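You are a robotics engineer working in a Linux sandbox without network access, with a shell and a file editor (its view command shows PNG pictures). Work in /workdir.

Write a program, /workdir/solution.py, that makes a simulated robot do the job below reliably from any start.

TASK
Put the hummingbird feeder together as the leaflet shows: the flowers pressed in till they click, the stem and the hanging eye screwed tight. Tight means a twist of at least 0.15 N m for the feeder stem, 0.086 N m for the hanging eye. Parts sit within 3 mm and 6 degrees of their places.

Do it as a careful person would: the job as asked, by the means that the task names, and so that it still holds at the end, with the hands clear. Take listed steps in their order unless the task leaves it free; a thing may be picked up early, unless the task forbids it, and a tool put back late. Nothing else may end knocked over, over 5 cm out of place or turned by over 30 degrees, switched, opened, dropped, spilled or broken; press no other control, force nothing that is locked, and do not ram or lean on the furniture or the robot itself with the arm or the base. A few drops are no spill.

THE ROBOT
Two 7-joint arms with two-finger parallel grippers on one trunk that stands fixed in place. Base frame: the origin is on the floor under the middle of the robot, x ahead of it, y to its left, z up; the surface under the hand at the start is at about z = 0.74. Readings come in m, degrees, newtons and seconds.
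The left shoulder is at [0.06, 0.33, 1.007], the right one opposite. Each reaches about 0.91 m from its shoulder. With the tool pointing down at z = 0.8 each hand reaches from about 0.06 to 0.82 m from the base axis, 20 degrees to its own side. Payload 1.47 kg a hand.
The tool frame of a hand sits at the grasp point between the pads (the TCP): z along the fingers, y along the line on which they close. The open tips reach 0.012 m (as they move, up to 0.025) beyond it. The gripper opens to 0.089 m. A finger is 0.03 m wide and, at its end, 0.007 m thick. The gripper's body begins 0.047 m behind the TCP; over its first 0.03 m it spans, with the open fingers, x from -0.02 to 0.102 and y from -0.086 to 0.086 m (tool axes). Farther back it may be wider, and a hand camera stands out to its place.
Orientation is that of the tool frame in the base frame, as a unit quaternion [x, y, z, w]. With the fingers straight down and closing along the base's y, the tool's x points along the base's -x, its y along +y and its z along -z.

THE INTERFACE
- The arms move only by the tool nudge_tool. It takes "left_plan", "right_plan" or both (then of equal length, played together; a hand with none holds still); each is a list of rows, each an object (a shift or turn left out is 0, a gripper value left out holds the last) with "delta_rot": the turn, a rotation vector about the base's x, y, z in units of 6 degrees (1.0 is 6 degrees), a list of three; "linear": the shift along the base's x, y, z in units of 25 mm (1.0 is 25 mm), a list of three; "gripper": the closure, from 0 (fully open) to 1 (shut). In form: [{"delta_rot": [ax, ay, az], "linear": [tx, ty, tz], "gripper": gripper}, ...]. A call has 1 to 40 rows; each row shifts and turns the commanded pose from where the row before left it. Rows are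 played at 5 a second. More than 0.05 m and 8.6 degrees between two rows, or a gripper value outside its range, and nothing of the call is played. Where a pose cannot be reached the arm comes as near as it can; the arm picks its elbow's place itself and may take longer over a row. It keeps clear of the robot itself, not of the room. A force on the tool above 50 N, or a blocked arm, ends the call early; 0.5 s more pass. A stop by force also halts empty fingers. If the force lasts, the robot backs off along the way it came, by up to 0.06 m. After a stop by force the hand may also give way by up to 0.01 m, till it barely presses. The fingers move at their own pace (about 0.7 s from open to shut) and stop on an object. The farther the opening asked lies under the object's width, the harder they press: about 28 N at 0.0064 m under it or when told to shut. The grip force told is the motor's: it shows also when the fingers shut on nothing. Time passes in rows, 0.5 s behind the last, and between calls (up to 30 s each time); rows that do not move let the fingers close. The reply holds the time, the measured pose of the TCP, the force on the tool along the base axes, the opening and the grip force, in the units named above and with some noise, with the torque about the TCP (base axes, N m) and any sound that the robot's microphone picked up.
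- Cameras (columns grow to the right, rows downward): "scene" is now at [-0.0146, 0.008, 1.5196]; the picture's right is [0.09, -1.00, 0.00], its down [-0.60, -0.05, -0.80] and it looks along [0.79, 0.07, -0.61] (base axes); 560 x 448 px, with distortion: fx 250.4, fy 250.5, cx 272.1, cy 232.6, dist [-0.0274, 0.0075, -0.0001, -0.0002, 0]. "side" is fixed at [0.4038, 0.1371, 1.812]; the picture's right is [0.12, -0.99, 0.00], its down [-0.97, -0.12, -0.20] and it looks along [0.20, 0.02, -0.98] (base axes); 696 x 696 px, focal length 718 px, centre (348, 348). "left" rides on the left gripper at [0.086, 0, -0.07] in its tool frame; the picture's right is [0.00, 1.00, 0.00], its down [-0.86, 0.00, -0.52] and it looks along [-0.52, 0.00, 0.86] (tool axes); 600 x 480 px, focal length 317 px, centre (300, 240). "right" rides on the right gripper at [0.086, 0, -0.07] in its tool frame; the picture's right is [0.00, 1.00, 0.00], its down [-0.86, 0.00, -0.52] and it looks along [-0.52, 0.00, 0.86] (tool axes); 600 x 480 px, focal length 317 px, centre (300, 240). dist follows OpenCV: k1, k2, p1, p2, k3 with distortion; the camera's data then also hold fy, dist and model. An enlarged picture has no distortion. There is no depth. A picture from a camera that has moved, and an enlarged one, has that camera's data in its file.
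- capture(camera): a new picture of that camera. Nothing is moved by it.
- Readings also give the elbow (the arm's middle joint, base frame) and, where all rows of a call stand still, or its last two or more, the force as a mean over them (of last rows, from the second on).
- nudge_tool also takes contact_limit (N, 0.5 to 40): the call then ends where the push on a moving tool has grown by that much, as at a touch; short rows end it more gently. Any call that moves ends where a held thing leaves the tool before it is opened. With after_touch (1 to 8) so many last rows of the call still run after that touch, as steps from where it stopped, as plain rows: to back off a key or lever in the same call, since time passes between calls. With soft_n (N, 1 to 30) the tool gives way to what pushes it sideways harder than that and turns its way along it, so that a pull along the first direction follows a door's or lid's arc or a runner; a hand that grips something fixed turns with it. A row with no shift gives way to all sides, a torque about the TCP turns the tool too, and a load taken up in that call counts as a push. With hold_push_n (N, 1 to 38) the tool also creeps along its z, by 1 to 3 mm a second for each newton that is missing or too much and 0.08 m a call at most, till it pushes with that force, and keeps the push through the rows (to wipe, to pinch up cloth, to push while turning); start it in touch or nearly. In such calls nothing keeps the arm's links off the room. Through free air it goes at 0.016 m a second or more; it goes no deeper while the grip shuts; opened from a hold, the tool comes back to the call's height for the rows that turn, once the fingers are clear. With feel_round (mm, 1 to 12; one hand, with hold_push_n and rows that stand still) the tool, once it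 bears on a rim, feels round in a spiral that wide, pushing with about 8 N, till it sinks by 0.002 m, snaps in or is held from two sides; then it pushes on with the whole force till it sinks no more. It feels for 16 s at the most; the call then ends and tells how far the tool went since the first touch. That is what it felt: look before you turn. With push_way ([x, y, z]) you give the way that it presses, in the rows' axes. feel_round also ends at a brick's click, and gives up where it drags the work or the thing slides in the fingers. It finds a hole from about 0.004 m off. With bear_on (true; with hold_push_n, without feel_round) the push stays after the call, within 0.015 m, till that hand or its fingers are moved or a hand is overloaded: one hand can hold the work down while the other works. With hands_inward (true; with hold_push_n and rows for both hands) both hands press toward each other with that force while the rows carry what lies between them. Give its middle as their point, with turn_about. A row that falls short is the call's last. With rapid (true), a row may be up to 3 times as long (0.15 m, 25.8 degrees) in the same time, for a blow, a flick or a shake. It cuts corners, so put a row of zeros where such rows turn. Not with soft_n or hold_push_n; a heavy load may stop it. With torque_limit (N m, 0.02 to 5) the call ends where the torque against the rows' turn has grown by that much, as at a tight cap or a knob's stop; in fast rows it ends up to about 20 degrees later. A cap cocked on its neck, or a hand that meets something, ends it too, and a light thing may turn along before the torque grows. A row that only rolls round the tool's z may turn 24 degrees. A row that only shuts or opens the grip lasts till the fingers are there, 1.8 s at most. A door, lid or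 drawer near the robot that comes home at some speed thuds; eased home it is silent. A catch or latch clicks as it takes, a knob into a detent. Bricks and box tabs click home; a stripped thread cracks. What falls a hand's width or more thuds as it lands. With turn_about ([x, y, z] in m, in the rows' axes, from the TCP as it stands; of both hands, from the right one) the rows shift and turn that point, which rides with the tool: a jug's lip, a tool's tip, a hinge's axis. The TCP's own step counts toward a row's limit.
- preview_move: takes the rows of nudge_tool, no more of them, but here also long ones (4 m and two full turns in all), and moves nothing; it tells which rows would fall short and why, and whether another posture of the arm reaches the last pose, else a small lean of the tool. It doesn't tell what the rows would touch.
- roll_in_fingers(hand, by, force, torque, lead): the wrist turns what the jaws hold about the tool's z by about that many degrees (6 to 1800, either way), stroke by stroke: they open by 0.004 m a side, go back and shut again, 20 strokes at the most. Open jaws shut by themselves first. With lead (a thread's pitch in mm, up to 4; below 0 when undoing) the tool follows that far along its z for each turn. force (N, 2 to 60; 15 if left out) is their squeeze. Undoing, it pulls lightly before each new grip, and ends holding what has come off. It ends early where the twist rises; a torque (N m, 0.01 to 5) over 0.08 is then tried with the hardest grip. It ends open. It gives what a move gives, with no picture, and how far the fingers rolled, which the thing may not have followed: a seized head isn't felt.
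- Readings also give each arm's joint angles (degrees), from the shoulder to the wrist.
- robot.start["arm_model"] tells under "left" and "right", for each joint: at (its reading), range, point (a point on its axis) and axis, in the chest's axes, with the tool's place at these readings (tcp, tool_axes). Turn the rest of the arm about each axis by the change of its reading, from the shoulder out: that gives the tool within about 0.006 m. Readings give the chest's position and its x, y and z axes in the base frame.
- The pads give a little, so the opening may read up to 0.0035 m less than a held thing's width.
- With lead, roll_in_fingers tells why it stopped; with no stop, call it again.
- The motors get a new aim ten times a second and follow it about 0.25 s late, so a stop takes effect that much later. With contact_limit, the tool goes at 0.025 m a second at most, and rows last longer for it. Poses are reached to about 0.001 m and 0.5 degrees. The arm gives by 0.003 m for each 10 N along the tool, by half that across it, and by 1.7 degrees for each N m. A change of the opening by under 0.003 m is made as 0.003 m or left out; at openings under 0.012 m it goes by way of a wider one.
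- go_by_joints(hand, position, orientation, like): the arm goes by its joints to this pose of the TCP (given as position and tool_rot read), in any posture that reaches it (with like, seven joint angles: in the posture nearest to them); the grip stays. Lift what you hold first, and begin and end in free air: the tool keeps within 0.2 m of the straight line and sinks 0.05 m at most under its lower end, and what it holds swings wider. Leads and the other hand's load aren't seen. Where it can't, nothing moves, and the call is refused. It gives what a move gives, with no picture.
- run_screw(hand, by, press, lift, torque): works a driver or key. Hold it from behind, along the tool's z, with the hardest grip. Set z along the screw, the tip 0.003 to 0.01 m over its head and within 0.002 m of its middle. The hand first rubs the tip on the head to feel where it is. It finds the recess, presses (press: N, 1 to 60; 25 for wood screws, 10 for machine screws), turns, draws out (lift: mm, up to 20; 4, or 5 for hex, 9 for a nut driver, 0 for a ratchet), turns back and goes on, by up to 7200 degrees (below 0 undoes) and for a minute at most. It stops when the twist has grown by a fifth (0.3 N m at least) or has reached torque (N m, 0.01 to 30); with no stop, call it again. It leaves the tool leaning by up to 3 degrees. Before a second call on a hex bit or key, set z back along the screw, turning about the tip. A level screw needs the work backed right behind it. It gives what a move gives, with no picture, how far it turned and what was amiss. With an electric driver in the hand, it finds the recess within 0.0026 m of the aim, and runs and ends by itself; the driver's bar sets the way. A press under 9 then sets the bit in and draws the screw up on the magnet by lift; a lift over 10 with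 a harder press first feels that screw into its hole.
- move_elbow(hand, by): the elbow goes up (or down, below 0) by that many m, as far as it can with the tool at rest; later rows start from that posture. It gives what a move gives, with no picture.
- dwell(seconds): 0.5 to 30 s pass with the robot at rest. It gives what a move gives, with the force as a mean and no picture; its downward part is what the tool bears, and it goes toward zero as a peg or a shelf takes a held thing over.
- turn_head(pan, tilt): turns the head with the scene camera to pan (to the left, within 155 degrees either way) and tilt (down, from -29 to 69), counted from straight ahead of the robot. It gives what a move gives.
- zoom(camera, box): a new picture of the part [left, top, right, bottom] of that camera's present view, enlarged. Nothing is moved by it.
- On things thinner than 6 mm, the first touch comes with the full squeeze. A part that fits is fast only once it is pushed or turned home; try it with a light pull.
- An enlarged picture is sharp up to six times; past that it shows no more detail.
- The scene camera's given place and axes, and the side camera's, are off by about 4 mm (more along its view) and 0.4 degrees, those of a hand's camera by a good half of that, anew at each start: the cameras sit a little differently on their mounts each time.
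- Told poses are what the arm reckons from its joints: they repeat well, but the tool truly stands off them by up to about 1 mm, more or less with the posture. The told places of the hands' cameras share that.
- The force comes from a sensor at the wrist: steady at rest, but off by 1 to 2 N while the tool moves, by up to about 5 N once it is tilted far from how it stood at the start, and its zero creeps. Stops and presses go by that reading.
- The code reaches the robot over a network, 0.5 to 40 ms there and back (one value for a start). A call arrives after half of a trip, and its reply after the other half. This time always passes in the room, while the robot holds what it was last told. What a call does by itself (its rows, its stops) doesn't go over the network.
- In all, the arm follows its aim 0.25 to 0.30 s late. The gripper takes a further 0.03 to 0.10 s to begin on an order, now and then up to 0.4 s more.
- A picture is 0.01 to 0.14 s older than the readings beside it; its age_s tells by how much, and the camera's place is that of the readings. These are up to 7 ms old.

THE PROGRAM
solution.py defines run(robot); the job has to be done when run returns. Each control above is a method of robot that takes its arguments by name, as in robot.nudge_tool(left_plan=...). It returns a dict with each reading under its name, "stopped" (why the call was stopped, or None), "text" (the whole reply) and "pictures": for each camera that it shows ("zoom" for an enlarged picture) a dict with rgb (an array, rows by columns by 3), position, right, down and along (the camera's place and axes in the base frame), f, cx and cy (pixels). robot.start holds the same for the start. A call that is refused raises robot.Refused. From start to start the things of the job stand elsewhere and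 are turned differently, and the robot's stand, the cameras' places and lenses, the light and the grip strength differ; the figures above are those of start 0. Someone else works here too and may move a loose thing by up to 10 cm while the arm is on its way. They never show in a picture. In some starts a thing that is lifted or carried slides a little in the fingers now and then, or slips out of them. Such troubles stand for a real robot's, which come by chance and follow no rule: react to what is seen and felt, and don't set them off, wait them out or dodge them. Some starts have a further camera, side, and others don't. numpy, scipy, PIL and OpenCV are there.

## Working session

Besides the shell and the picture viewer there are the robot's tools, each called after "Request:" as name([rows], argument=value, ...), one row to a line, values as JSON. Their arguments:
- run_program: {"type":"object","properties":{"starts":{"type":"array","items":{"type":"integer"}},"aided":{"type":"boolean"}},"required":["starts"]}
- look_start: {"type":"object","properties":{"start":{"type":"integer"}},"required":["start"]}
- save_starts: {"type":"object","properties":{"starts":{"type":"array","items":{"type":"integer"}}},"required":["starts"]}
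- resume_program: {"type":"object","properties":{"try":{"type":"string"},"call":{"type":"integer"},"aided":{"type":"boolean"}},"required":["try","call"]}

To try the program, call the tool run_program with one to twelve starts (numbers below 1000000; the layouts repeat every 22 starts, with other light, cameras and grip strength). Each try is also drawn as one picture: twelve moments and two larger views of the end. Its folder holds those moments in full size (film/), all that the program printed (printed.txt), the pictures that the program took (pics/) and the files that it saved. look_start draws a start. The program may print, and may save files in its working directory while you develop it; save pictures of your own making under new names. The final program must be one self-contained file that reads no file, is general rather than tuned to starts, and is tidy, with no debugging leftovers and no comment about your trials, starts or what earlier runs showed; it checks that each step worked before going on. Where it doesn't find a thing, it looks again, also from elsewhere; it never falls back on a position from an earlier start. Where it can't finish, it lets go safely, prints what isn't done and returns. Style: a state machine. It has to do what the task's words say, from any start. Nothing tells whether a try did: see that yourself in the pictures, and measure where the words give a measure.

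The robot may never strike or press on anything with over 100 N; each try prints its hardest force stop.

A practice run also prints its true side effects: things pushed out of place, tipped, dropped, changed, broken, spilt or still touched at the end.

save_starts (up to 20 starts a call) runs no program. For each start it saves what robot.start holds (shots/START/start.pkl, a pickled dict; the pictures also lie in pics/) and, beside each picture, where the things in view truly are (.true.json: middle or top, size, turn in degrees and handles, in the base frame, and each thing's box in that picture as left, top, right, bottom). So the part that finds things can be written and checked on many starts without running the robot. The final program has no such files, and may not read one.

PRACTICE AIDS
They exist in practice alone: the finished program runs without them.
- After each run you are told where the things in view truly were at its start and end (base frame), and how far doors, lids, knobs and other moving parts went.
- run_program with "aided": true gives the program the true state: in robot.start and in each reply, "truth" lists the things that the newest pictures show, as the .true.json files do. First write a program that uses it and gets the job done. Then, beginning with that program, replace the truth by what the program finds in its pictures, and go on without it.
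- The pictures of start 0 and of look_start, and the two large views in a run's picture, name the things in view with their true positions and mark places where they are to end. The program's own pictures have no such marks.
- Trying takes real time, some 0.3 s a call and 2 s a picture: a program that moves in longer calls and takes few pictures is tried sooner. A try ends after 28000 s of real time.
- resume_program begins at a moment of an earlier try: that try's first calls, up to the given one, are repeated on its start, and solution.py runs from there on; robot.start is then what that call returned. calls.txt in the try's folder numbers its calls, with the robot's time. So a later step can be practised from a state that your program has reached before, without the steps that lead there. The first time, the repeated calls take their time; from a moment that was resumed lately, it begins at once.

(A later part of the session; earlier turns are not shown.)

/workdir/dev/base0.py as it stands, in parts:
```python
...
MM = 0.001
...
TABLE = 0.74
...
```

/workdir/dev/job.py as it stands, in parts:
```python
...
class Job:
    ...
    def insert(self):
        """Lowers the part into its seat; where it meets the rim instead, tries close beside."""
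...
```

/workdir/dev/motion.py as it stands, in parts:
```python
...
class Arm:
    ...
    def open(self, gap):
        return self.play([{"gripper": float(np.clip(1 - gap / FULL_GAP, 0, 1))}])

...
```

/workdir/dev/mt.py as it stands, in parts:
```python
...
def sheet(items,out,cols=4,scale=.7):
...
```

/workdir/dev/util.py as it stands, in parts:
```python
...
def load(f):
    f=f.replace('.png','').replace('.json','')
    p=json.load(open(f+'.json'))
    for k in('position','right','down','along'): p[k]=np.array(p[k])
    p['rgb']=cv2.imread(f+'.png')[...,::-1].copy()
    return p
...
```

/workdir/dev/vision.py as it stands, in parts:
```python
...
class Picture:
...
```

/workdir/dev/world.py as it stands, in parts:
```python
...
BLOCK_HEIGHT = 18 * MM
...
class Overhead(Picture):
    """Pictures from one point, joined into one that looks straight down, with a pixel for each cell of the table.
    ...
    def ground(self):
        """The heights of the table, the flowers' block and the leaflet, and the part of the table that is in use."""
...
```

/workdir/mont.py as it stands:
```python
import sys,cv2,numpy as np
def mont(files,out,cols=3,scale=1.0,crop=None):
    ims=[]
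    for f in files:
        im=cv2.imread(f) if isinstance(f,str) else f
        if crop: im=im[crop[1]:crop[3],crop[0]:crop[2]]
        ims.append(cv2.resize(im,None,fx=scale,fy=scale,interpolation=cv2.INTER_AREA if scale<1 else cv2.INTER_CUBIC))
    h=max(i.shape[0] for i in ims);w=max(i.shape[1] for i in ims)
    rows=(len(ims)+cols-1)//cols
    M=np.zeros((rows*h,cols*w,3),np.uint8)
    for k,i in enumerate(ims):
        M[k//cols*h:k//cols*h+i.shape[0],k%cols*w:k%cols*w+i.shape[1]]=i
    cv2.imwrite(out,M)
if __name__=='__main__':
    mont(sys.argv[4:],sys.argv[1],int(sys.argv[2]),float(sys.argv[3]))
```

Request:
run_program(starts=[100,101,102,103,104,105,106,107,108,109,110], aided=false)

```text
start 100: the program ran to its end; ended at 816 s after 594 calls; force stops 0; side effects: none; picture: runs/042_start100/film.png
truly, at the start (base frame, m): feeder basin middle [0.668, 0.137, 0.778], turned -77.0 degrees; feeder cover middle [0.673, 0.374, 0.755], turned -88.0 degrees; ant moat middle [0.777, -0.072, 0.753], turned -98.0 degrees; moat seal middle [0.722, -0.169, 0.744], turned -117.0 degrees; feeder flower middle [0.565, -0.014, 0.757], turned -98.0 degrees; feeder flower middle [0.556, -0.078, 0.757], turned -98.0 degrees; feeder flower middle [0.547, -0.141, 0.757], turned -98.0 degrees; feeder flower middle [0.628, -0.023, 0.757], turned -98.0 degrees; feeder flower middle [0.619, -0.086, 0.757], turned -98.0 degrees; feeder flower middle [0.611, -0.15, 0.757], turned -98.0 degrees; feeder stem middle [0.693, -0.011, 0.791], turned -98.0 degrees; hanging eye middle [0.693, -0.086, 0.764], turned -101.0 degrees; flower block middle [0.588, -0.082, 0.749], turned -98.0 degrees
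truly, at the end (base frame, m): feeder basin middle [0.661, 0.134, 0.778], turned -125.0 degrees; feeder cover middle [0.66, 0.134, 0.789], turned -159.0 degrees; ant moat middle [0.661, 0.135, 0.876], turned -98.0 degrees; moat seal middle [0.661, 0.134, 0.89], turned -126.0 degrees; feeder flower middle [0.703, 0.099, 0.785], turned -128.0 degrees; feeder flower middle [0.617, 0.17, 0.785], turned -113.0 degrees; feeder flower middle [0.712, 0.154, 0.785], turned -175.0 degrees; feeder flower middle [0.608, 0.115, 0.785], turned 87.0 degrees; feeder flower middle [0.669, 0.189, 0.785], turned -155.0 degrees; feeder flower middle [0.651, 0.079, 0.785], turned -126.0 degrees; feeder stem middle [0.661, 0.134, 0.855], turned -41.0 degrees; hanging eye middle [0.661, 0.134, 0.918], turned 45.0 degrees
Setback in GRIP: the fingers did not shut on the seal
The feeder is assembled.

start 101: the program ran to its end; ended at 799 s after 571 calls; force stops 0; side effects: none; picture: runs/042_start101/film.png
truly, at the start (base frame, m): feeder basin middle [0.66, 0.169, 0.778], turned -90.0 degrees; feeder cover middle [0.667, 0.421, 0.755], turned -95.0 degrees; ant moat middle [0.757, -0.037, 0.753], turned -75.0 degrees; moat seal middle [0.747, -0.149, 0.744], turned -89.0 degrees; feeder flower middle [0.611, -0.022, 0.757], turned -109.0 degrees; feeder flower middle [0.59, -0.083, 0.757], turned -109.0 degrees; feeder flower middle [0.57, -0.143, 0.757], turned -109.0 degrees; feeder flower middle [0.671, -0.043, 0.757], turned -109.0 degrees; feeder flower middle [0.651, -0.103, 0.757], turned -109.0 degrees; feeder flower middle [0.63, -0.164, 0.757], turned -109.0 degrees; feeder stem middle [0.746, 0.048, 0.791], turned -101.0 degrees; hanging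 eye middle [0.827, -0.23, 0.764], turned -63.0 degrees; flower block middle [0.621, -0.093, 0.749], turned -109.0 degrees
truly, at the end (base frame, m): feeder basin middle [0.659, 0.162, 0.778], turned -143.0 degrees; feeder cover middle [0.658, 0.162, 0.789], turned -176.0 degrees; ant moat middle [0.66, 0.163, 0.876], turned -98.0 degrees; moat seal middle [0.66, 0.163, 0.89], turned -89.0 degrees; feeder flower middle [0.69, 0.116, 0.785], turned 156.0 degrees; feeder flower middle [0.627, 0.208, 0.785], turned -139.0 degrees; feeder flower middle [0.602, 0.158, 0.785], turned 145.0 degrees; feeder flower middle [0.714, 0.166, 0.785], turned -171.0 degrees; feeder flower middle [0.634, 0.112, 0.785], turned -175.0 degrees; feeder flower middle [0.683, 0.212, 0.785], turned 153.0 degrees; feeder stem middle [0.659, 0.162, 0.855], turned -52.0 degrees; hanging eye middle [0.659, 0.162, 0.918], turned 27.0 degrees
Setback in AIM: stopped in row 8 (left hand): the held thing left the tool; the commanded pose is now the measured one
The feeder is assembled.

start 102: the program ran to its end; ended at 785 s after 556 calls; force stops 0; side effects: none; picture: runs/042_start102/film.png
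truly, at the start (base frame, m): feeder basin middle [0.646, 0.142, 0.778], turned -73.0 degrees; feeder cover middle [0.659, 0.409, 0.755], turned -103.0 degrees; ant moat middle [0.802, -0.086, 0.753], turned -85.0 degrees; moat seal middle [0.751, -0.205, 0.744], turned -126.0 degrees; feeder flower middle [0.609, -0.044, 0.757], turned -107.0 degrees; feeder flower middle [0.591, -0.105, 0.757], turned -107.0 degrees; feeder flower middle [0.573, -0.167, 0.757], turned -107.0 degrees; feeder flower middle [0.67, -0.062, 0.757], turned -107.0 degrees; feeder flower middle [0.652, -0.123, 0.757], turned -107.0 degrees; feeder flower middle [0.634, -0.185, 0.757], turned -107.0 degrees; feeder stem middle [0.802, -0.002, 0.791], turned -59.0 degrees; hanging eye middle [0.817, -0.183, 0.764], turned -74.0 degrees; flower block middle [0.621, -0.114, 0.749], turned -107.0 degrees
truly, at the end (base frame, m): feeder basin middle [0.647, 0.143, 0.778], turned -89.0 degrees; feeder cover middle [0.648, 0.144, 0.789], turned -144.0 degrees; ant moat middle [0.648, 0.144, 0.876], turned -87.0 degrees; moat seal middle [0.647, 0.143, 0.89], turned -94.0 degrees; feeder flower middle [0.602, 0.111, 0.785], turned -112.0 degrees; feeder flower middle [0.699, 0.121, 0.785], turned -100.0 degrees; feeder flower middle [0.642, 0.199, 0.785], turned -122.0 degrees; feeder flower middle [0.597, 0.166, 0.785], turned -78.0 degrees; feeder flower middle [0.654, 0.088, 0.785], turned -106.0 degrees; feeder flower middle [0.693, 0.176, 0.785], turned -78.0 degrees; feeder stem middle [0.647, 0.143, 0.855], turned 32.0 degrees; hanging eye middle [0.647, 0.143, 0.918], turned 56.0 degrees
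The feeder is assembled.

start 103: the program ran to its end; ended at 981 s after 741 calls; force stops 0; side effects: none; picture: runs/042_start103/film.png
truly, at the start (base frame, m): feeder basin middle [0.666, 0.157, 0.778], turned -113.0 degrees; feeder cover middle [0.707, 0.444, 0.755], turned -110.0 degrees; ant moat middle [0.747, -0.015, 0.753], turned -114.0 degrees; moat seal middle [0.729, -0.177, 0.744], turned -61.0 degrees; feeder flower middle [0.566, -0.05, 0.757], turned -89.0 degrees; feeder flower middle [0.567, -0.114, 0.757], turned -89.0 degrees; feeder flower middle [0.568, -0.178, 0.757], turned -89.0 degrees; feeder flower middle [0.63, -0.049, 0.757], turned -89.0 degrees; feeder flower middle [0.631, -0.113, 0.757], turned -89.0 degrees; feeder flower middle [0.632, -0.177, 0.757], turned -89.0 degrees; feeder stem middle [0.827, 0.114, 0.791], turned -102.0 degrees; hanging eye middle [0.831, -0.153, 0.764], turned -67.0 degrees; flower block middle [0.599, -0.114, 0.749], turned -89.0 degrees
truly, at the end (base frame, m): feeder basin middle [0.655, 0.158, 0.778], turned -174.0 degrees; feeder cover middle [0.654, 0.159, 0.789], turned -152.0 degrees; ant moat middle [0.656, 0.158, 0.876], turned -109.0 degrees; moat seal middle [0.656, 0.158, 0.89], turned -75.0 degrees; feeder flower middle [0.656, 0.214, 0.785], turned -82.0 degrees; feeder flower middle [0.652, 0.102, 0.785], turned -126.0 degrees; feeder flower middle [0.704, 0.185, 0.785], turned -55.0 degrees; feeder flower middle [0.702, 0.129, 0.785], turned -53.0 degrees; feeder flower middle [0.607, 0.188, 0.786], turned -146.0 degrees; feeder flower middle [0.605, 0.132, 0.785], turned -159.0 degrees; feeder stem middle [0.655, 0.158, 0.855], turned -83.0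 degrees; hanging eye middle [0.655, 0.158, 0.918], turned 56.0 degrees; flower block middle [0.599, -0.113, 0.749], turned -89.0 degrees
Setback in GRIP: stopped in row 3 (left hand): the held thing left the tool; the commanded pose is now the measured one
Setback in APPROACH: the cover is not as it was seen
The feeder is assembled.

start 104: the program ran to its end; ended at 1667 s after 1217 calls; force stops 0; side effects: none; picture: runs/042_start104/film.png
truly, at the start (base frame, m): feeder basin middle [0.708, 0.124, 0.778], turned -89.0 degrees; feeder cover middle [0.662, 0.429, 0.755], turned -107.0 degrees; ant moat middle [0.771, -0.033, 0.753], turned -78.0 degrees; moat seal middle [0.868, -0.073, 0.744], turned -120.0 degrees; feeder flower middle [0.558, -0.035, 0.757], turned -94.0 degrees; feeder flower middle [0.553, -0.099, 0.757], turned -94.0 degrees; feeder flower middle [0.548, -0.163, 0.757], turned -94.0 degrees; feeder flower middle [0.622, -0.04, 0.757], turned -94.0 degrees; feeder flower middle [0.617, -0.104, 0.757], turned -94.0 degrees; feeder flower middle [0.612, -0.168, 0.757], turned -94.0 degrees; feeder stem middle [0.681, -0.011, 0.791], turned -94.0 degrees; hanging eye middle [0.74, -0.222, 0.764], turned -116.0 degrees; flower block middle [0.585, -0.101, 0.749], turned -94.0 degrees
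truly, at the end (base frame, m): feeder basin middle [0.644, 0.148, 0.778], turned -131.0 degrees; feeder cover middle [0.644, 0.148, 0.789], turned -173.0 degrees; ant moat middle [0.644, 0.149, 0.876], turned -45.0 degrees; moat seal middle [0.633, -0.036, 0.762], turned -9.0 degrees; feeder flower middle [0.677, 0.103, 0.785], turned -103.0 degrees; feeder flower middle [0.61, 0.193, 0.785], turned -116.0 degrees; feeder flower middle [0.666, 0.199, 0.785], turned 163.0 degrees; feeder flower middle [0.588, 0.141, 0.785], turned -96.0 degrees; feeder flower middle [0.699, 0.154, 0.785], turned -82.0 degrees; feeder flower middle [0.622, 0.096, 0.785], turned -132.0 degrees; feeder stem middle [0.644, 0.148, 0.855], turned 33.0 degrees; hanging eye middle [0.74, -0.222, 0.764], turned -116.0 degrees; flower block middle [0.586, -0.101, 0.749], turned -95.0 degrees
Setback in APPROACH: the cover is not as it was seen
Setback in APPROACH: the stem is not as it was seen
Setback in APPROACH: the stem is not as it was seen
Setback in APPROACH: the stem is not as it was seen
Setback in APPROACH: the seal is not as it was seen
Setback in APPROACH: the seal is not as it was seen
Setback in APPROACH: the seal is not as it was seen
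Setback in APPROACH: the seal is not as it was seen
Setback in APPROACH: the seal is not as it was seen
Setback in APPROACH: the seal is not as it was seen
Setback in APPROACH: the seal is not as it was seen
Setback in APPROACH: the seal is not as it was seen
Setback in APPROACH: the seal is not as it was seen
Setback in APPROACH: the seal is not as it was seen
Setback in APPROACH: the seal is not as it was seen
Setback in APPROACH: the seal is not as it was seen
Setback in APPROACH: the seal is not as it was seen
Setback in APPROACH: the seal is not as it was seen
Setback in APPROACH: the seal is not as it was seen
Not done: seal, hanging eye

start 105: the program ran to its end; ended at 897 s after 624 calls; force stops 0; side effects: none; picture: runs/042_start105/film.png
truly, at the start (base frame, m): feeder basin middle [0.658, 0.14, 0.778], turned -73.0 degrees; feeder cover middle [0.676, 0.435, 0.755], turned -99.0 degrees; ant moat middle [0.78, -0.083, 0.753], turned -81.0 degrees; moat seal middle [0.731, -0.183, 0.744], turned -103.0 degrees; feeder flower middle [0.566, -0.066, 0.757], turned -77.0 degrees; feeder flower middle [0.58, -0.129, 0.757], turned -77.0 degrees; feeder flower middle [0.595, -0.191, 0.757], turned -77.0 degrees; feeder flower middle [0.628, -0.052, 0.757], turned -77.0 degrees; feeder flower middle [0.643, -0.114, 0.757], turned -77.0 degrees; feeder flower middle [0.657, -0.176, 0.757], turned -77.0 degrees; feeder stem middle [0.858, 0.065, 0.791], turned -74.0 degrees; hanging eye middle [0.878, -0.139, 0.764], turned -114.0 degrees; flower block middle [0.611, -0.121, 0.749], turned -77.0 degrees
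truly, at the end (base frame, m): feeder basin middle [0.657, 0.137, 0.778], turned -91.0 degrees; feeder cover middle [0.656, 0.137, 0.789], turned -148.0 degrees; ant moat middle [0.658, 0.137, 0.876], turned -81.0 degrees; moat seal middle [0.657, 0.137, 0.89], turned -90.0 degrees; feeder flower middle [0.706, 0.111, 0.785], turned -74.0 degrees; feeder flower middle [0.609, 0.107, 0.785], turned -151.0 degrees; feeder flower middle [0.658, 0.081, 0.785], turned -87.0 degrees; feeder flower middle [0.606, 0.163, 0.785], turned -78.0 degrees; feeder flower middle [0.654, 0.193, 0.785], turned 19.0 degrees; feeder flower middle [0.703, 0.167, 0.785], turned -50.0 degrees; feeder stem middle [0.657, 0.137, 0.855], turned -12.0 degrees; hanging eye middle [0.657, 0.137, 0.918], turned 42.0 degrees; flower block middle [0.612, -0.121, 0.749], turned -77.0 degrees
Setback in AIM: stopped in row 5 (left hand): the held thing left the tool; the commanded pose is now the measured one
The feeder is assembled.

start 106: the program ran to its end; ended at 786 s after 565 calls; force stops 0; side effects: none; picture: runs/042_start106/film.png
truly, at the start (base frame, m): feeder basin middle [0.725, 0.15, 0.778], turned -92.0 degrees; feeder cover middle [0.691, 0.419, 0.755], turned -60.0 degrees; ant moat middle [0.804, -0.052, 0.753], turned -104.0 degrees; moat seal middle [0.734, -0.172, 0.744], turned -113.0 degrees; feeder flower middle [0.609, -0.028, 0.757], turned -119.0 degrees; feeder flower middle [0.578, -0.084, 0.757], turned -119.0 degrees; feeder flower middle [0.547, -0.14, 0.757], turned -119.0 degrees; feeder flower middle [0.665, -0.059, 0.757], turned -119.0 degrees; feeder flower middle [0.634, -0.115, 0.757], turned -119.0 degrees; feeder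 flower middle [0.603, -0.171, 0.757], turned -119.0 degrees; feeder stem middle [0.805, 0.015, 0.791], turned -91.0 degrees; hanging eye middle [0.785, -0.245, 0.764], turned -93.0 degrees; flower block middle [0.606, -0.099, 0.749], turned -119.0 degrees
truly, at the end (base frame, m): feeder basin middle [0.637, 0.146, 0.778], turned -118.0 degrees; feeder cover middle [0.636, 0.146, 0.789], turned -110.0 degrees; ant moat middle [0.638, 0.146, 0.876], turned -105.0 degrees; moat seal middle [0.637, 0.146, 0.89], turned -95.0 degrees; feeder flower middle [0.581, 0.136, 0.785], turned -118.0 degrees; feeder flower middle [0.673, 0.103, 0.785], turned -125.0 degrees; feeder flower middle [0.655, 0.199, 0.785], turned -160.0 degrees; feeder flower middle [0.6, 0.188, 0.785], turned -114.0 degrees; feeder flower middle [0.618, 0.093, 0.785], turned -115.0 degrees; feeder flower middle [0.691, 0.156, 0.785], turned -102.0 degrees; feeder stem middle [0.637, 0.146, 0.855], turned -32.0 degrees; hanging eye middle [0.637, 0.146, 0.918], turned 44.0 degrees
The feeder is assembled.

start 107: the program ran to its end; ended at 786 s after 550 calls; force stops 0; side effects: none; picture: runs/042_start107/film.png
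truly, at the start (base frame, m): feeder basin middle [0.705, 0.137, 0.778], turned -98.0 degrees; feeder cover middle [0.647, 0.376, 0.755], turned -87.0 degrees; ant moat middle [0.833, -0.037, 0.753], turned -88.0 degrees; moat seal middle [0.858, -0.173, 0.744], turned -125.0 degrees; feeder flower middle [0.543, -0.031, 0.757], turned -84.0 degrees; feeder flower middle [0.549, -0.095, 0.757], turned -84.0 degrees; feeder flower middle [0.556, -0.158, 0.757], turned -84.0 degrees; feeder flower middle [0.607, -0.024, 0.757], turned -84.0 degrees; feeder flower middle [0.613, -0.088, 0.757], turned -84.0 degrees; feeder flower middle [0.62, -0.152, 0.757], turned -84.0 degrees; feeder stem middle [0.714, -0.064, 0.791], turned -125.0 degrees; hanging eye middle [0.683, -0.235, 0.764], turned -60.0 degrees; flower block middle [0.581, -0.091, 0.749], turned -84.0 degrees
truly, at the end (base frame, m): feeder basin middle [0.635, 0.132, 0.778], turned 148.0 degrees; feeder cover middle [0.634, 0.133, 0.789], turned 139.0 degrees; ant moat middle [0.635, 0.133, 0.876], turned -116.0 degrees; moat seal middle [0.635, 0.132, 0.89], turned -147.0 degrees; feeder flower middle [0.645, 0.188, 0.785], turned 143.0 degrees; feeder flower middle [0.624, 0.078, 0.785], turned -171.0 degrees; feeder flower middle [0.687, 0.151, 0.785], turned -167.0 degrees; feeder flower middle [0.592, 0.17, 0.785], turned 128.0 degrees; feeder flower middle [0.677, 0.097, 0.785], turned 128.0 degrees; feeder flower middle [0.581, 0.115, 0.785], turned -176.0 degrees; feeder stem middle [0.635, 0.132, 0.855], turned 158.0 degrees; hanging eye middle [0.635, 0.132, 0.918], turned 15.0 degrees
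The feeder is assembled.

start 108: the program ran to its end; ended at 812 s after 581 calls; force stops 0; side effects: none; picture: runs/042_start108/film.png
truly, at the start (base frame, m): feeder basin middle [0.716, 0.143, 0.778], turned -100.0 degrees; feeder cover middle [0.683, 0.418, 0.755], turned -110.0 degrees; ant moat middle [0.81, -0.122, 0.753], turned -51.0 degrees; moat seal middle [0.742, -0.148, 0.744], turned -80.0 degrees; feeder flower middle [0.545, -0.021, 0.757], turned -89.0 degrees; feeder flower middle [0.546, -0.085, 0.757], turned -89.0 degrees; feeder flower middle [0.547, -0.149, 0.757], turned -89.0 degrees; feeder flower middle [0.609, -0.02, 0.757], turned -89.0 degrees; feeder flower middle [0.61, -0.084, 0.757], turned -89.0 degrees; feeder flower middle [0.611, -0.148, 0.757], turned -89.0 degrees; feeder stem middle [0.858, 0.014, 0.791], turned -91.0 degrees; hanging eye middle [0.678, -0.102, 0.764], turned -128.0 degrees; flower block middle [0.578, -0.085, 0.749], turned -89.0 degrees
truly, at the end (base frame, m): feeder basin middle [0.641, 0.141, 0.778], turned 174.0 degrees; feeder cover middle [0.642, 0.141, 0.789], turned 148.0 degrees; ant moat middle [0.641, 0.142, 0.876], turned -52.0 degrees; moat seal middle [0.641, 0.142, 0.89], turned 50.0 degrees; feeder flower middle [0.594, 0.171, 0.785], turned 179.0 degrees; feeder flower middle [0.64, 0.085, 0.785], turned -148.0 degrees; feeder flower middle [0.643, 0.197, 0.785], turned -161.0 degrees; feeder flower middle [0.691, 0.168, 0.785], turned -167.0 degrees; feeder flower middle [0.593, 0.115, 0.785], turned -126.0 degrees; feeder flower middle [0.69, 0.112, 0.785], turned -129.0 degrees; feeder stem middle [0.641, 0.141, 0.855], turned -90.0 degrees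; hanging eye middle [0.641, 0.141, 0.918], turned 40.0 degrees
Setback in APPROACH: the ant moat is not as it was seen
The feeder is assembled.

start 109: the program ran to its end; ended at 1690 s after 1351 calls; force stops 0; side effects: none; picture: runs/042_start109/film.png
truly, at the start (base frame, m): feeder basin middle [0.708, 0.176, 0.778], turned -93.0 degrees; feeder cover middle [0.665, 0.406, 0.755], turned -93.0 degrees; ant moat middle [0.732, -0.049, 0.753], turned -77.0 degrees; moat seal middle [0.648, -0.206, 0.744], turned -57.0 degrees; feeder flower middle [0.56, -0.014, 0.757], turned -85.0 degrees; feeder flower middle [0.566, -0.078, 0.757], turned -85.0 degrees; feeder flower middle [0.571, -0.142, 0.757], turned -85.0 degrees; feeder flower middle [0.624, -0.009, 0.757], turned -85.0 degrees; feeder flower middle [0.63, -0.072, 0.757], turned -85.0 degrees; feeder flower middle [0.635, -0.136, 0.757], turned -85.0 degrees; feeder stem middle [0.815, 0.005, 0.791], turned -70.0 degrees; hanging eye middle [0.797, -0.216, 0.764], turned -89.0 degrees; flower block middle [0.598, -0.075, 0.749], turned -85.0 degrees
truly, at the end (base frame, m): feeder basin middle [0.657, 0.204, 0.778], turned -107.0 degrees; feeder cover middle [0.658, 0.204, 0.789], turned -130.0 degrees; ant moat middle [0.658, 0.204, 0.876], turned -58.0 degrees; moat seal middle [0.56, -0.124, 0.762], turned 132.0 degrees; feeder flower middle [0.638, 0.257, 0.785], turned -158.0 degrees; feeder flower middle [0.622, 0.161, 0.785], turned -101.0 degrees; feeder flower middle [0.694, 0.247, 0.785], turned -22.0 degrees; feeder flower middle [0.713, 0.195, 0.785], turned -64.0 degrees; feeder flower middle [0.603, 0.214, 0.785], turned -65.0 degrees; feeder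 flower middle [0.677, 0.152, 0.785], turned -81.0 degrees; feeder stem middle [0.657, 0.204, 0.855], turned 10.0 degrees; hanging eye middle [0.797, -0.216, 0.764], turned -89.0 degrees
Setback in APPROACH: the seal is not as it was seen
Setback in APPROACH: the seal is not as it was seen
Setback in APPROACH: the seal is not as it was seen
Setback in APPROACH: the seal is not as it was seen
Setback in APPROACH: the seal is not as it was seen
Setback in APPROACH: the seal is not as it was seen
Setback in APPROACH: the seal is not as it was seen
Setback in APPROACH: the seal is not as it was seen
Setback in APPROACH: the seal is not as it was seen
Setback in APPROACH: the seal is not as it was seen
Setback in APPROACH: the seal is not as it was seen
Setback in APPROACH: the seal is not as it was seen
Setback in APPROACH: the seal is not as it was seen
Setback in APPROACH: the seal is not as it was seen
Setback in APPROACH: the seal is not as it was seen
Not done: seal, hanging eye

start 110: the program ran to its end; ended at 879 s after 624 calls; force stops 0; side effects: none; picture: runs/042_start110/film.png
truly, at the start (base frame, m): feeder basin middle [0.663, 0.133, 0.778], turned -88.0 degrees; feeder cover middle [0.654, 0.436, 0.755], turned -80.0 degrees; ant moat middle [0.813, -0.096, 0.753], turned -86.0 degrees; moat seal middle [0.705, -0.142, 0.744], turned -108.0 degrees; feeder flower middle [0.565, -0.013, 0.757], turned -83.0 degrees; feeder flower middle [0.573, -0.077, 0.757], turned -83.0 degrees; feeder flower middle [0.58, -0.14, 0.757], turned -83.0 degrees; feeder flower middle [0.629, -0.006, 0.757], turned -83.0 degrees; feeder flower middle [0.636, -0.069, 0.757], turned -83.0 degrees; feeder flower middle [0.644, -0.133,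 0.757], turned -83.0 degrees; feeder stem middle [0.804, 0.016, 0.791], turned -55.0 degrees; hanging eye middle [0.814, -0.166, 0.764], turned -123.0 degrees; flower block middle [0.605, -0.073, 0.749], turned -83.0 degrees
truly, at the end (base frame, m): feeder basin middle [0.654, 0.14, 0.778], turned 147.0 degrees; feeder cover middle [0.653, 0.14, 0.789], turned 126.0 degrees; ant moat middle [0.655, 0.14, 0.876], turned 178.0 degrees; moat seal middle [0.655, 0.14, 0.89], turned -153.0 degrees; feeder flower middle [0.63, 0.089, 0.785], turned -176.0 degrees; feeder flower middle [0.709, 0.146, 0.785], turned 173.0 degrees; feeder flower middle [0.62, 0.185, 0.785], turned -159.0 degrees; feeder flower middle [0.676, 0.191, 0.785], turned -63.0 degrees; feeder flower middle [0.598, 0.135, 0.785], turned 101.0 degrees; feeder flower middle [0.686, 0.095, 0.785], turned -137.0 degrees; feeder stem middle [0.654, 0.14, 0.855], turned -93.0 degrees; hanging eye middle [0.654, 0.14, 0.918], turned -22.0 degrees
Setback in APPROACH: the stem is not as it was seen
The feeder is assembled.
```

```bash
cd /workdir; ls runs/042_start104 runs/042_start109; ls runs/042_start104/pics | wc -l; ls runs/042_start109/pics | tail -4; head -5 runs/042_start109/calls.txt; cat dev/mt.py
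```

```text
runs/042_start104:
calls.txt
film
film.png
pics
printed.txt
solution.py

runs/042_start109:
calls.txt
film
film.png
pics
printed.txt
solution.py
616
995_zoom.json
995_zoom.png
996_zoom.json
996_zoom.png
1 1.1 s turn_head
2 1.1 s capture
3 8.1 s nudge_tool
4 10.1 s go_by_joints
5 15.8 s nudge_tool
import sys; sys.path.insert(0,'/workdir/dev')
from util import *
def sheet(items,out,cols=4,scale=.7):
    ims=[]
    for im,label in items:
        im=cv2.resize(im,None,fx=scale,fy=scale,interpolation=cv2.INTER_AREA).copy()
        cv2.putText(im,label,(4,14),0,.45,(255,255,255),3);cv2.putText(im,label,(4,14),0,.45,(0,0,0),1); ims.append(im)
    h=max(i.shape[0] for i in ims);w=max(i.shape[1] for i in ims);rows=(len(ims)+cols-1)//cols
    S=np.zeros((rows*h,cols*w,3),np.uint8)
    for k,i in enumerate(ims): S[k//cols*h:k//cols*h+i.shape[0],k%cols*w:k%cols*w+i.shape[1]]=i
    cv2.imwrite(out,S)
if __name__=='__main__':
    I=index(sys.argv[1]); a,b=int(sys.argv[2]),int(sys.argv[3])
    sheet([(cv2.imread(e['file']),f"{k} {e['tag']} {e['camera']}") for k,e in list(enumerate(I))[a:b]],'v/m.png',int(sys.argv[4]) if len(sys.argv)>4 else 4,float(sys.argv[5]) if len(sys.argv)>5 else .7)
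```

View /workdir/runs/042_start109/film.png

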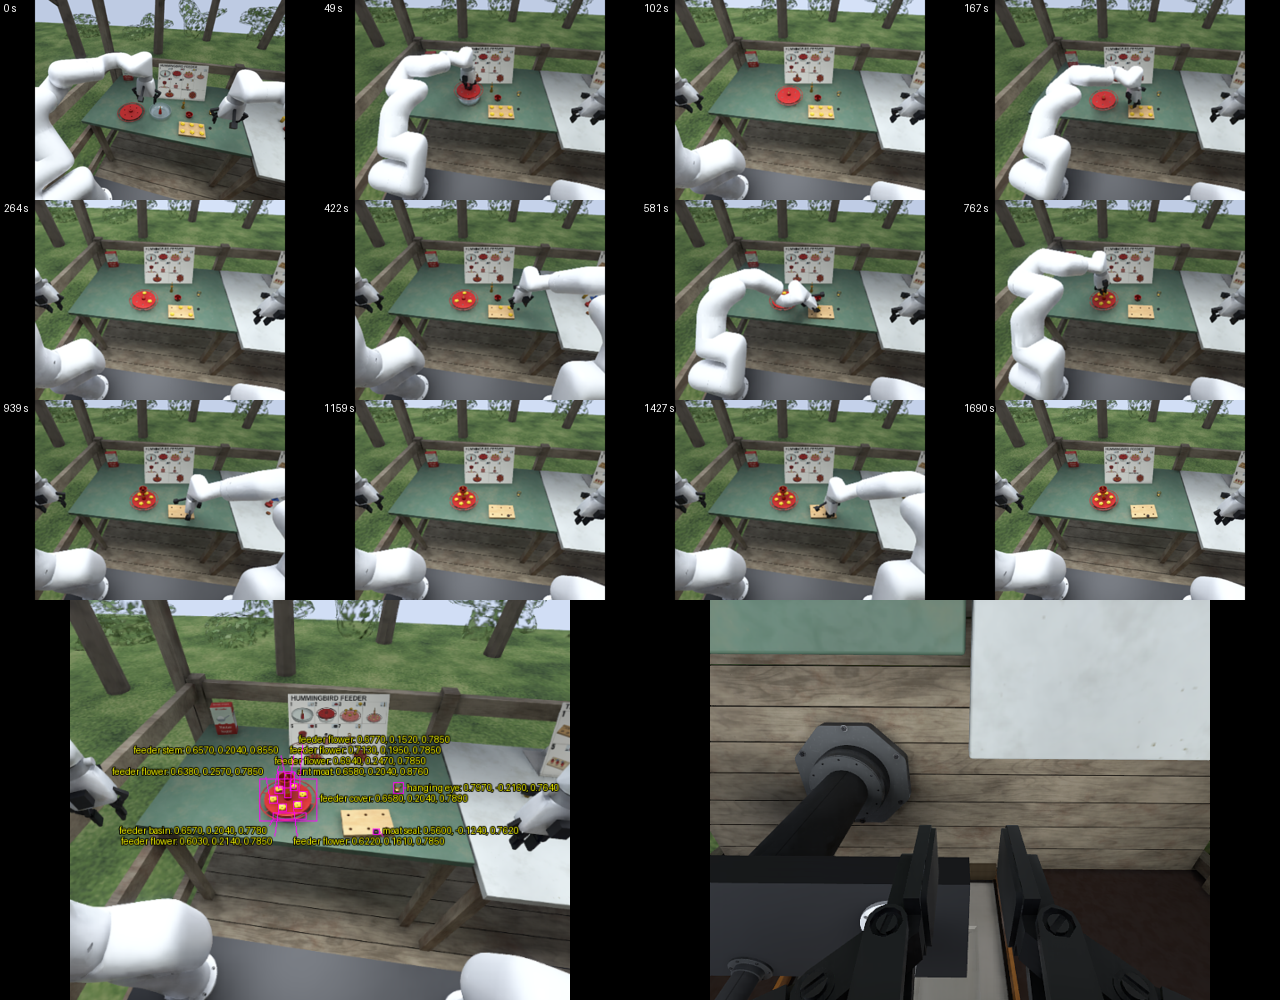

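```bash
cd /workdir && cat > dev/hv.py <<'E'
# hv.py RUN t0 t1 [cols scale]: hand pictures of an unlogged run
import sys,glob,json,re; sys.path.insert(0,'/workdir/dev')
from mt import *
d='runs/'+sys.argv[1]; fs=sorted(glob.glob(d+'/pics/*_zoom.json'),key=lambda f:int(re.findall(r'(\d+)_zoom',f)[0])); out=[]
for f in fs:
    j=json.load(open(f)); n=int(re.findall(r'(\d+)_zoom',f)[0]); p=j.get('position')
    if p[0]>.2 and int(sys.argv[2])<=n<=int(sys.argv[3]): out.append((cv2.imread(f[:-4]+'png'),f"{n} {np.round(p,3)}"))
print(len(out)); sheet(out[:16],'v/m.png',int(sys.argv[4]) if len(sys.argv)>4 else 4,float(sys.argv[5]) if len(sys.argv)>5 else .5)
E
awk '$2>860 && $2<1010' runs/042_start109/calls.txt | awk '{printf "%s:%s ", $1, substr($4,1,2)}'; ls runs/042_start109/pics | sort -n | tail -1; python dev/hv.py 042_start109 660 760
```

```text
635:nu 636:zo 637:zo 638:nu 639:nu 640:zo 641:nu 642:zo 643:zo 644:nu 645:nu 646:zo 647:nu 648:zo 649:pr 650:pr 651:pr 652:pr 653:pr 654:pr 655:pr 656:nu 657:nu 658:zo 659:nu 660:nu 661:nu 662:nu 663:nu 664:nu 665:nu 666:zo 667:nu 668:nu 669:nu 670:zo 671:nu 672:nu 673:nu 674:nu 675:nu 676:nu 677:zo 678:zo 679:pr 680:nu 681:nu 682:zo 683:nu 684:nu 685:nu 686:nu 687:zo 688:zo 689:nu 690:nu 691:zo 692:nu 693:zo 694:zo 695:nu 696:nu 697:zo 698:nu 699:zo 700:pr 701:pr 702:pr 703:pr 704:pr 705:pr 706:pr 707:pr 708:nu 709:nu 710:zo 711:nu 712:nu 713:nu 714:nu 715:nu 716:nu 717:nu 718:zo 719:nu 720:nu 721:nu 722:zo 723:nu 724:nu 725:nu 726:nu 727:nu 728:nu 729:zo 730:zo 731:pr 732:nu 733:nu 734:zo 735:nu 736:nu 737:nu 738:nu 739:zo 740:zo 741:nu 742:nu 743:zo 744:nu 745:zo 746:zo 747:nu 748:nu 749:zo 750:nu 751:zo 752:pr 753:pr 754:pr 755:pr 756:pr 757:pr 758:pr 759:nu 760:nu 761:zo 762:nu 763:nu 764:nu 765:nu 766:nu 767:zo 768:nu 1409_zoom.png
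13
```

View /workdir/v/m.png

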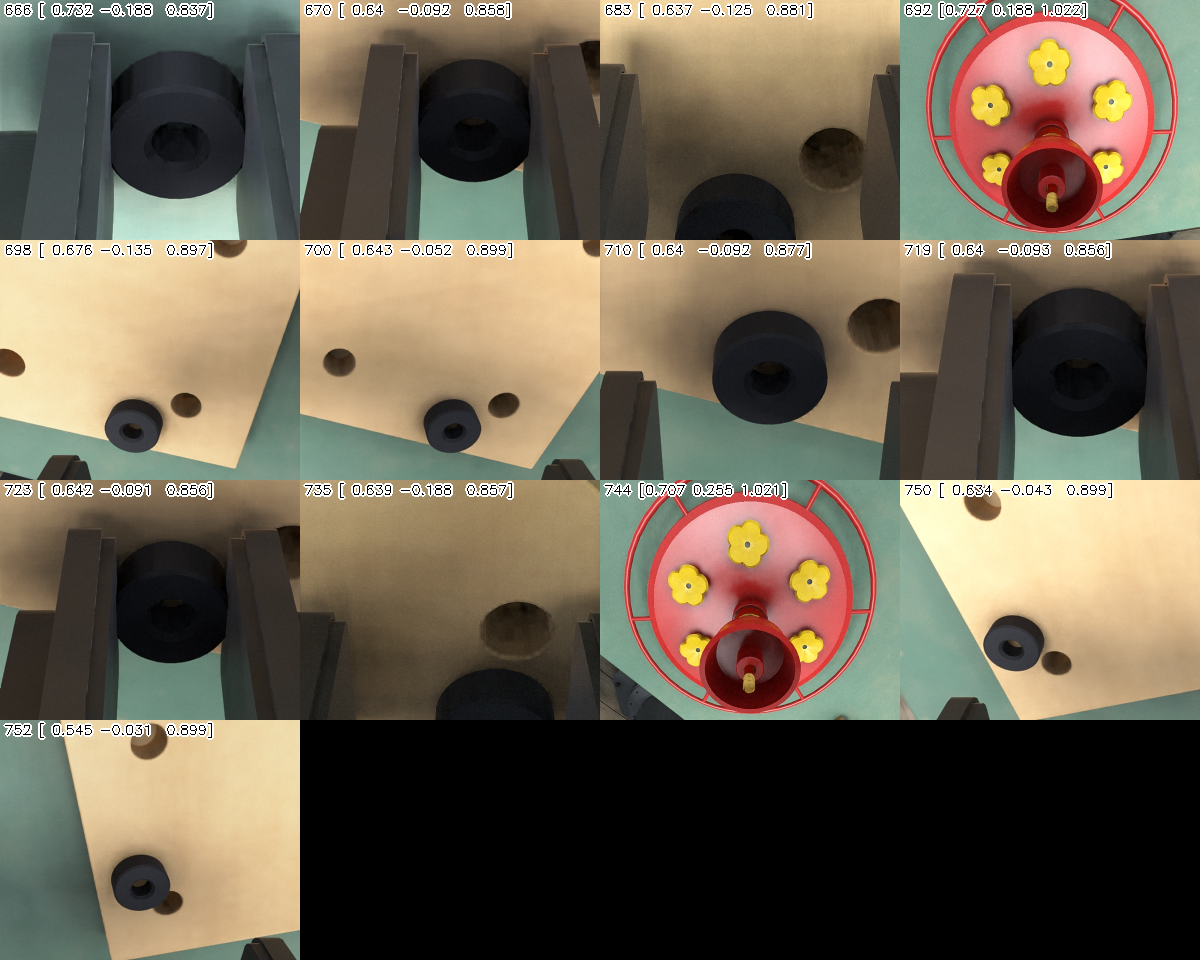

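```bash
cd /workdir && cat dev/util.py | sed -n 1,25p | cut -c1-200; cat > dev/t21.py <<'E'
# t21.py RUN:n ...: the overhead view nearest before picture n, with the block
import sys; sys.path.insert(0,'/workdir/dev')
from dv import *
import glob,json,re
def heads(d):
    fs=sorted(glob.glob(d+'/pics/*_zoom.json'),key=lambda f:int(re.findall(r'(\d+)_zoom',f)[0]))
    fs=[f for f in fs if json.load(open(f))['position'][0]<.2]
    return [(int(re.findall(r'(\d+)_zoom',a)[0]),a[:-4]+'png',b[:-4]+'png') for a,b in zip(fs[::2],fs[1::2])]
def view(h): return Overhead([Picture(load(h[1])),Picture(load(h[2]))])
if __name__=='__main__':
    out=[]
    for a in sys.argv[1:]:
        r,n=a.split(':'); h=[h for h in heads('runs/'+r) if h[0]<=int(n)][-1]; V=view(h); g,t=V.ground()
        im=V.rgb[...,::-1].copy()
        for m,c in ((V.wood,(255,0,0)),(np.abs(g-TABLE-BLOCK_HEIGHT)<MM,(0,0,255)),(t,(255,255,255))):
            cv2.drawContours(im,cv2.findContours(m.astype(np.uint8),cv2.RETR_LIST,cv2.CHAIN_APPROX_NONE)[0],-1,c,1)
        out.append((im[40:360,60:520][::-1,::-1],f'{r} {h[0]}'))
    sheet(out,'v/m.png',min(3,len(out)),.9)
E
python dev/t21.py 042_start109:10 042_start109:400 042_start109:660 042_start104:10 042_start104:300 042_start104:700
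```

```text
import json,cv2,numpy as np,sys
sys.path.insert(0,'/workdir')
from mont import mont
def load(f):
    f=f.replace('.png','').replace('.json','')
    p=json.load(open(f+'.json'))
    for k in('position','right','down','along'): p[k]=np.array(p[k])
    p['rgb']=cv2.imread(f+'.png')[...,::-1].copy()
    return p
def proj(p,X):
    d=np.array(X)-np.array(p['position'])
    z=d@np.array(p['along'])
    return np.stack([p['cx']+p['f']*(d@np.array(p['right']))/z, p['cy']+p['f']*(d@np.array(p['down']))/z],-1)
def sideview(p,xy,half,z0,z1,res=6,grid=5):
    c=np.array([*xy,0.]);d=c-p['position'];d[2]=0;d/=np.linalg.norm(d);e=np.array([d[1],-d[0],0])
    a=np.arange(-half,half,1/res);z=np.arange(z1,z0,-1/res)
    X=c+a[None,:,None]*e/1000+(0.74+z[:,None,None]/1000)*np.array([0,0,1])
    uv=proj(p,X).astype(np.float32)
    im=cv2.remap(p['rgb'][...,::-1].copy(),uv[...,0],uv[...,1],cv2.INTER_CUBIC)
    o=im.copy()
    for g in range(-200,200,grid):
        x=int((g+half)*res);y=int((z1-g)*res)
        cv2.line(o,(x,0),(x,9999),(255,255,255),1);cv2.line(o,(0,y),(9999,y),(255,255,255),1)
    im=cv2.addWeighted(im,.75,o,.25,0)
    for g in range(-200,200,10):
```

View /workdir/v/m.png

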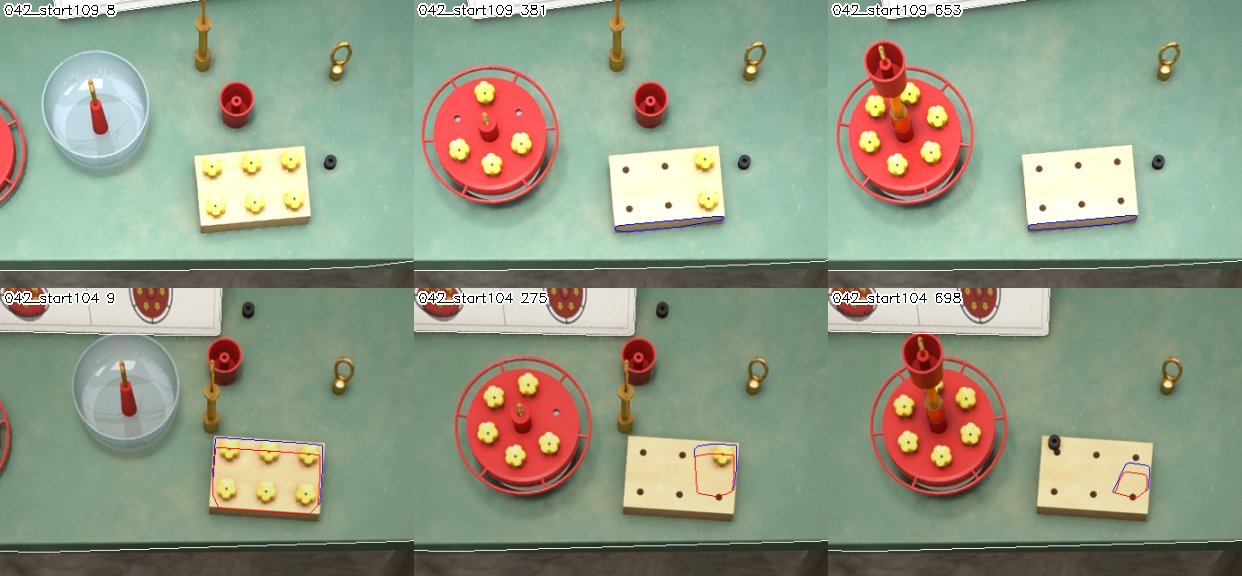

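Request:
save_starts(starts=[200,201,202,203,204,205,206,207,208,209,210,211,212,213,214,215,216,217,218,219])

```text
shots/200: start.pkl, pics/000_scene.true.json, pics/000_right.true.json, pics/000_left.true.json, pics/000_side.true.json
shots/201: start.pkl, pics/000_scene.true.json, pics/000_right.true.json, pics/000_left.true.json, pics/000_side.true.json
shots/202: start.pkl, pics/000_scene.true.json, pics/000_right.true.json, pics/000_left.true.json, pics/000_side.true.json
shots/203: start.pkl, pics/000_scene.true.json, pics/000_right.true.json, pics/000_left.true.json, pics/000_side.true.json
shots/204: start.pkl, pics/000_scene.true.json, pics/000_right.true.json, pics/000_left.true.json, pics/000_side.true.json
shots/205: start.pkl, pics/000_scene.true.json, pics/000_right.true.json, pics/000_left.true.json, pics/000_side.true.json
shots/206: start.pkl, pics/000_scene.true.json, pics/000_right.true.json, pics/000_left.true.json, pics/000_side.true.json
shots/207: start.pkl, pics/000_scene.true.json, pics/000_right.true.json, pics/000_left.true.json, pics/000_side.true.json
shots/208: start.pkl, pics/000_scene.true.json, pics/000_right.true.json, pics/000_left.true.json, pics/000_side.true.json
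shots/209: start.pkl, pics/000_scene.true.json, pics/000_right.true.json, pics/000_left.true.json, pics/000_side.true.json
shots/210: start.pkl, pics/000_scene.true.json, pics/000_right.true.json, pics/000_left.true.json, pics/000_side.true.json
shots/211: start.pkl, pics/000_scene.true.json, pics/000_right.true.json, pics/000_left.true.json, pics/000_side.true.json
shots/212: start.pkl, pics/000_scene.true.json, pics/000_right.true.json, pics/000_left.true.json, pics/000_side.true.json
shots/213: start.pkl, pics/000_scene.true.json, pics/000_right.true.json, pics/000_left.true.json, pics/000_side.true.json
shots/214: start.pkl, pics/000_scene.true.json, pics/000_right.true.json, pics/000_left.true.json, pics/000_side.true.json
shots/215: start.pkl, pics/000_scene.true.json, pics/000_right.true.json, pics/000_left.true.json, pics/000_side.true.json
shots/216: start.pkl, pics/000_scene.true.json, pics/000_right.true.json, pics/000_left.true.json, pics/000_side.true.json
shots/217: start.pkl, pics/000_scene.true.json, pics/000_right.true.json, pics/000_left.true.json, pics/000_side.true.json
shots/218: start.pkl, pics/000_scene.true.json, pics/000_right.true.json, pics/000_left.true.json, pics/000_side.true.json
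shots/219: start.pkl, pics/000_scene.true.json, pics/000_right.true.json, pics/000_left.true.json, pics/000_side.true.json
```

Request:
save_starts(starts=[220,221,222,223,224,225,226,227,228,229,230,231,232,233,234,235,236,237,238,239])

```text
shots/220: start.pkl, pics/000_scene.true.json, pics/000_right.true.json, pics/000_left.true.json, pics/000_side.true.json
shots/221: start.pkl, pics/000_scene.true.json, pics/000_right.true.json, pics/000_left.true.json, pics/000_side.true.json
shots/222: start.pkl, pics/000_scene.true.json, pics/000_right.true.json, pics/000_left.true.json, pics/000_side.true.json
shots/223: start.pkl, pics/000_scene.true.json, pics/000_right.true.json, pics/000_left.true.json, pics/000_side.true.json
shots/224: start.pkl, pics/000_scene.true.json, pics/000_right.true.json, pics/000_left.true.json, pics/000_side.true.json
shots/225: start.pkl, pics/000_scene.true.json, pics/000_right.true.json, pics/000_left.true.json, pics/000_side.true.json
shots/226: start.pkl, pics/000_scene.true.json, pics/000_right.true.json, pics/000_left.true.json, pics/000_side.true.json
shots/227: start.pkl, pics/000_scene.true.json, pics/000_right.true.json, pics/000_left.true.json, pics/000_side.true.json
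shots/228: start.pkl, pics/000_scene.true.json, pics/000_right.true.json, pics/000_left.true.json, pics/000_side.true.json
shots/229: start.pkl, pics/000_scene.true.json, pics/000_right.true.json, pics/000_left.true.json, pics/000_side.true.json
shots/230: start.pkl, pics/000_scene.true.json, pics/000_right.true.json, pics/000_left.true.json, pics/000_side.true.json
shots/231: start.pkl, pics/000_scene.true.json, pics/000_right.true.json, pics/000_left.true.json, pics/000_side.true.json
shots/232: start.pkl, pics/000_scene.true.json, pics/000_right.true.json, pics/000_left.true.json, pics/000_side.true.json
shots/233: start.pkl, pics/000_scene.true.json, pics/000_right.true.json, pics/000_left.true.json, pics/000_side.true.json
shots/234: start.pkl, pics/000_scene.true.json, pics/000_right.true.json, pics/000_left.true.json, pics/000_side.true.json
shots/235: start.pkl, pics/000_scene.true.json, pics/000_right.true.json, pics/000_left.true.json, pics/000_side.true.json
shots/236: start.pkl, pics/000_scene.true.json, pics/000_right.true.json, pics/000_left.true.json, pics/000_side.true.json
shots/237: start.pkl, pics/000_scene.true.json, pics/000_right.true.json, pics/000_left.true.json, pics/000_side.true.json
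shots/238: start.pkl, pics/000_scene.true.json, pics/000_right.true.json, pics/000_left.true.json, pics/000_side.true.json
shots/239: start.pkl, pics/000_scene.true.json, pics/000_right.true.json, pics/000_left.true.json, pics/000_side.true.json
```

Request:
save_starts(starts=[240,241,242,243,244,245,246,247,248,249,250,251,252,253,254,255,256,257,104,109])

```text
shots/240: start.pkl, pics/000_scene.true.json, pics/000_right.true.json, pics/000_left.true.json, pics/000_side.true.json
shots/241: start.pkl, pics/000_scene.true.json, pics/000_right.true.json, pics/000_left.true.json, pics/000_side.true.json
shots/242: start.pkl, pics/000_scene.true.json, pics/000_right.true.json, pics/000_left.true.json, pics/000_side.true.json
shots/243: start.pkl, pics/000_scene.true.json, pics/000_right.true.json, pics/000_left.true.json, pics/000_side.true.json
shots/244: start.pkl, pics/000_scene.true.json, pics/000_right.true.json, pics/000_left.true.json, pics/000_side.true.json
shots/245: start.pkl, pics/000_scene.true.json, pics/000_right.true.json, pics/000_left.true.json, pics/000_side.true.json
shots/246: start.pkl, pics/000_scene.true.json, pics/000_right.true.json, pics/000_left.true.json, pics/000_side.true.json
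shots/247: start.pkl, pics/000_scene.true.json, pics/000_right.true.json, pics/000_left.true.json, pics/000_side.true.json
shots/248: start.pkl, pics/000_scene.true.json, pics/000_right.true.json, pics/000_left.true.json, pics/000_side.true.json
shots/249: start.pkl, pics/000_scene.true.json, pics/000_right.true.json, pics/000_left.true.json, pics/000_side.true.json
shots/250: start.pkl, pics/000_scene.true.json, pics/000_right.true.json, pics/000_left.true.json, pics/000_side.true.json
shots/251: start.pkl, pics/000_scene.true.json, pics/000_right.true.json, pics/000_left.true.json, pics/000_side.true.json
shots/252: start.pkl, pics/000_scene.true.json, pics/000_right.true.json, pics/000_left.true.json, pics/000_side.true.json
shots/253: start.pkl, pics/000_scene.true.json, pics/000_right.true.json, pics/000_left.true.json, pics/000_side.true.json
shots/254: start.pkl, pics/000_scene.true.json, pics/000_right.true.json, pics/000_left.true.json, pics/000_side.true.json
shots/255: start.pkl, pics/000_scene.true.json, pics/000_right.true.json, pics/000_left.true.json, pics/000_side.true.json
shots/256: start.pkl, pics/000_scene.true.json, pics/000_right.true.json, pics/000_left.true.json, pics/000_side.true.json
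shots/257: start.pkl, pics/000_scene.true.json, pics/000_right.true.json, pics/000_left.true.json, pics/000_side.true.json
shots/104: start.pkl, pics/000_scene.true.json, pics/000_right.true.json, pics/000_left.true.json, pics/000_side.true.json
shots/109: start.pkl, pics/000_scene.true.json, pics/000_right.true.json, pics/000_left.true.json, pics/000_side.true.json
```

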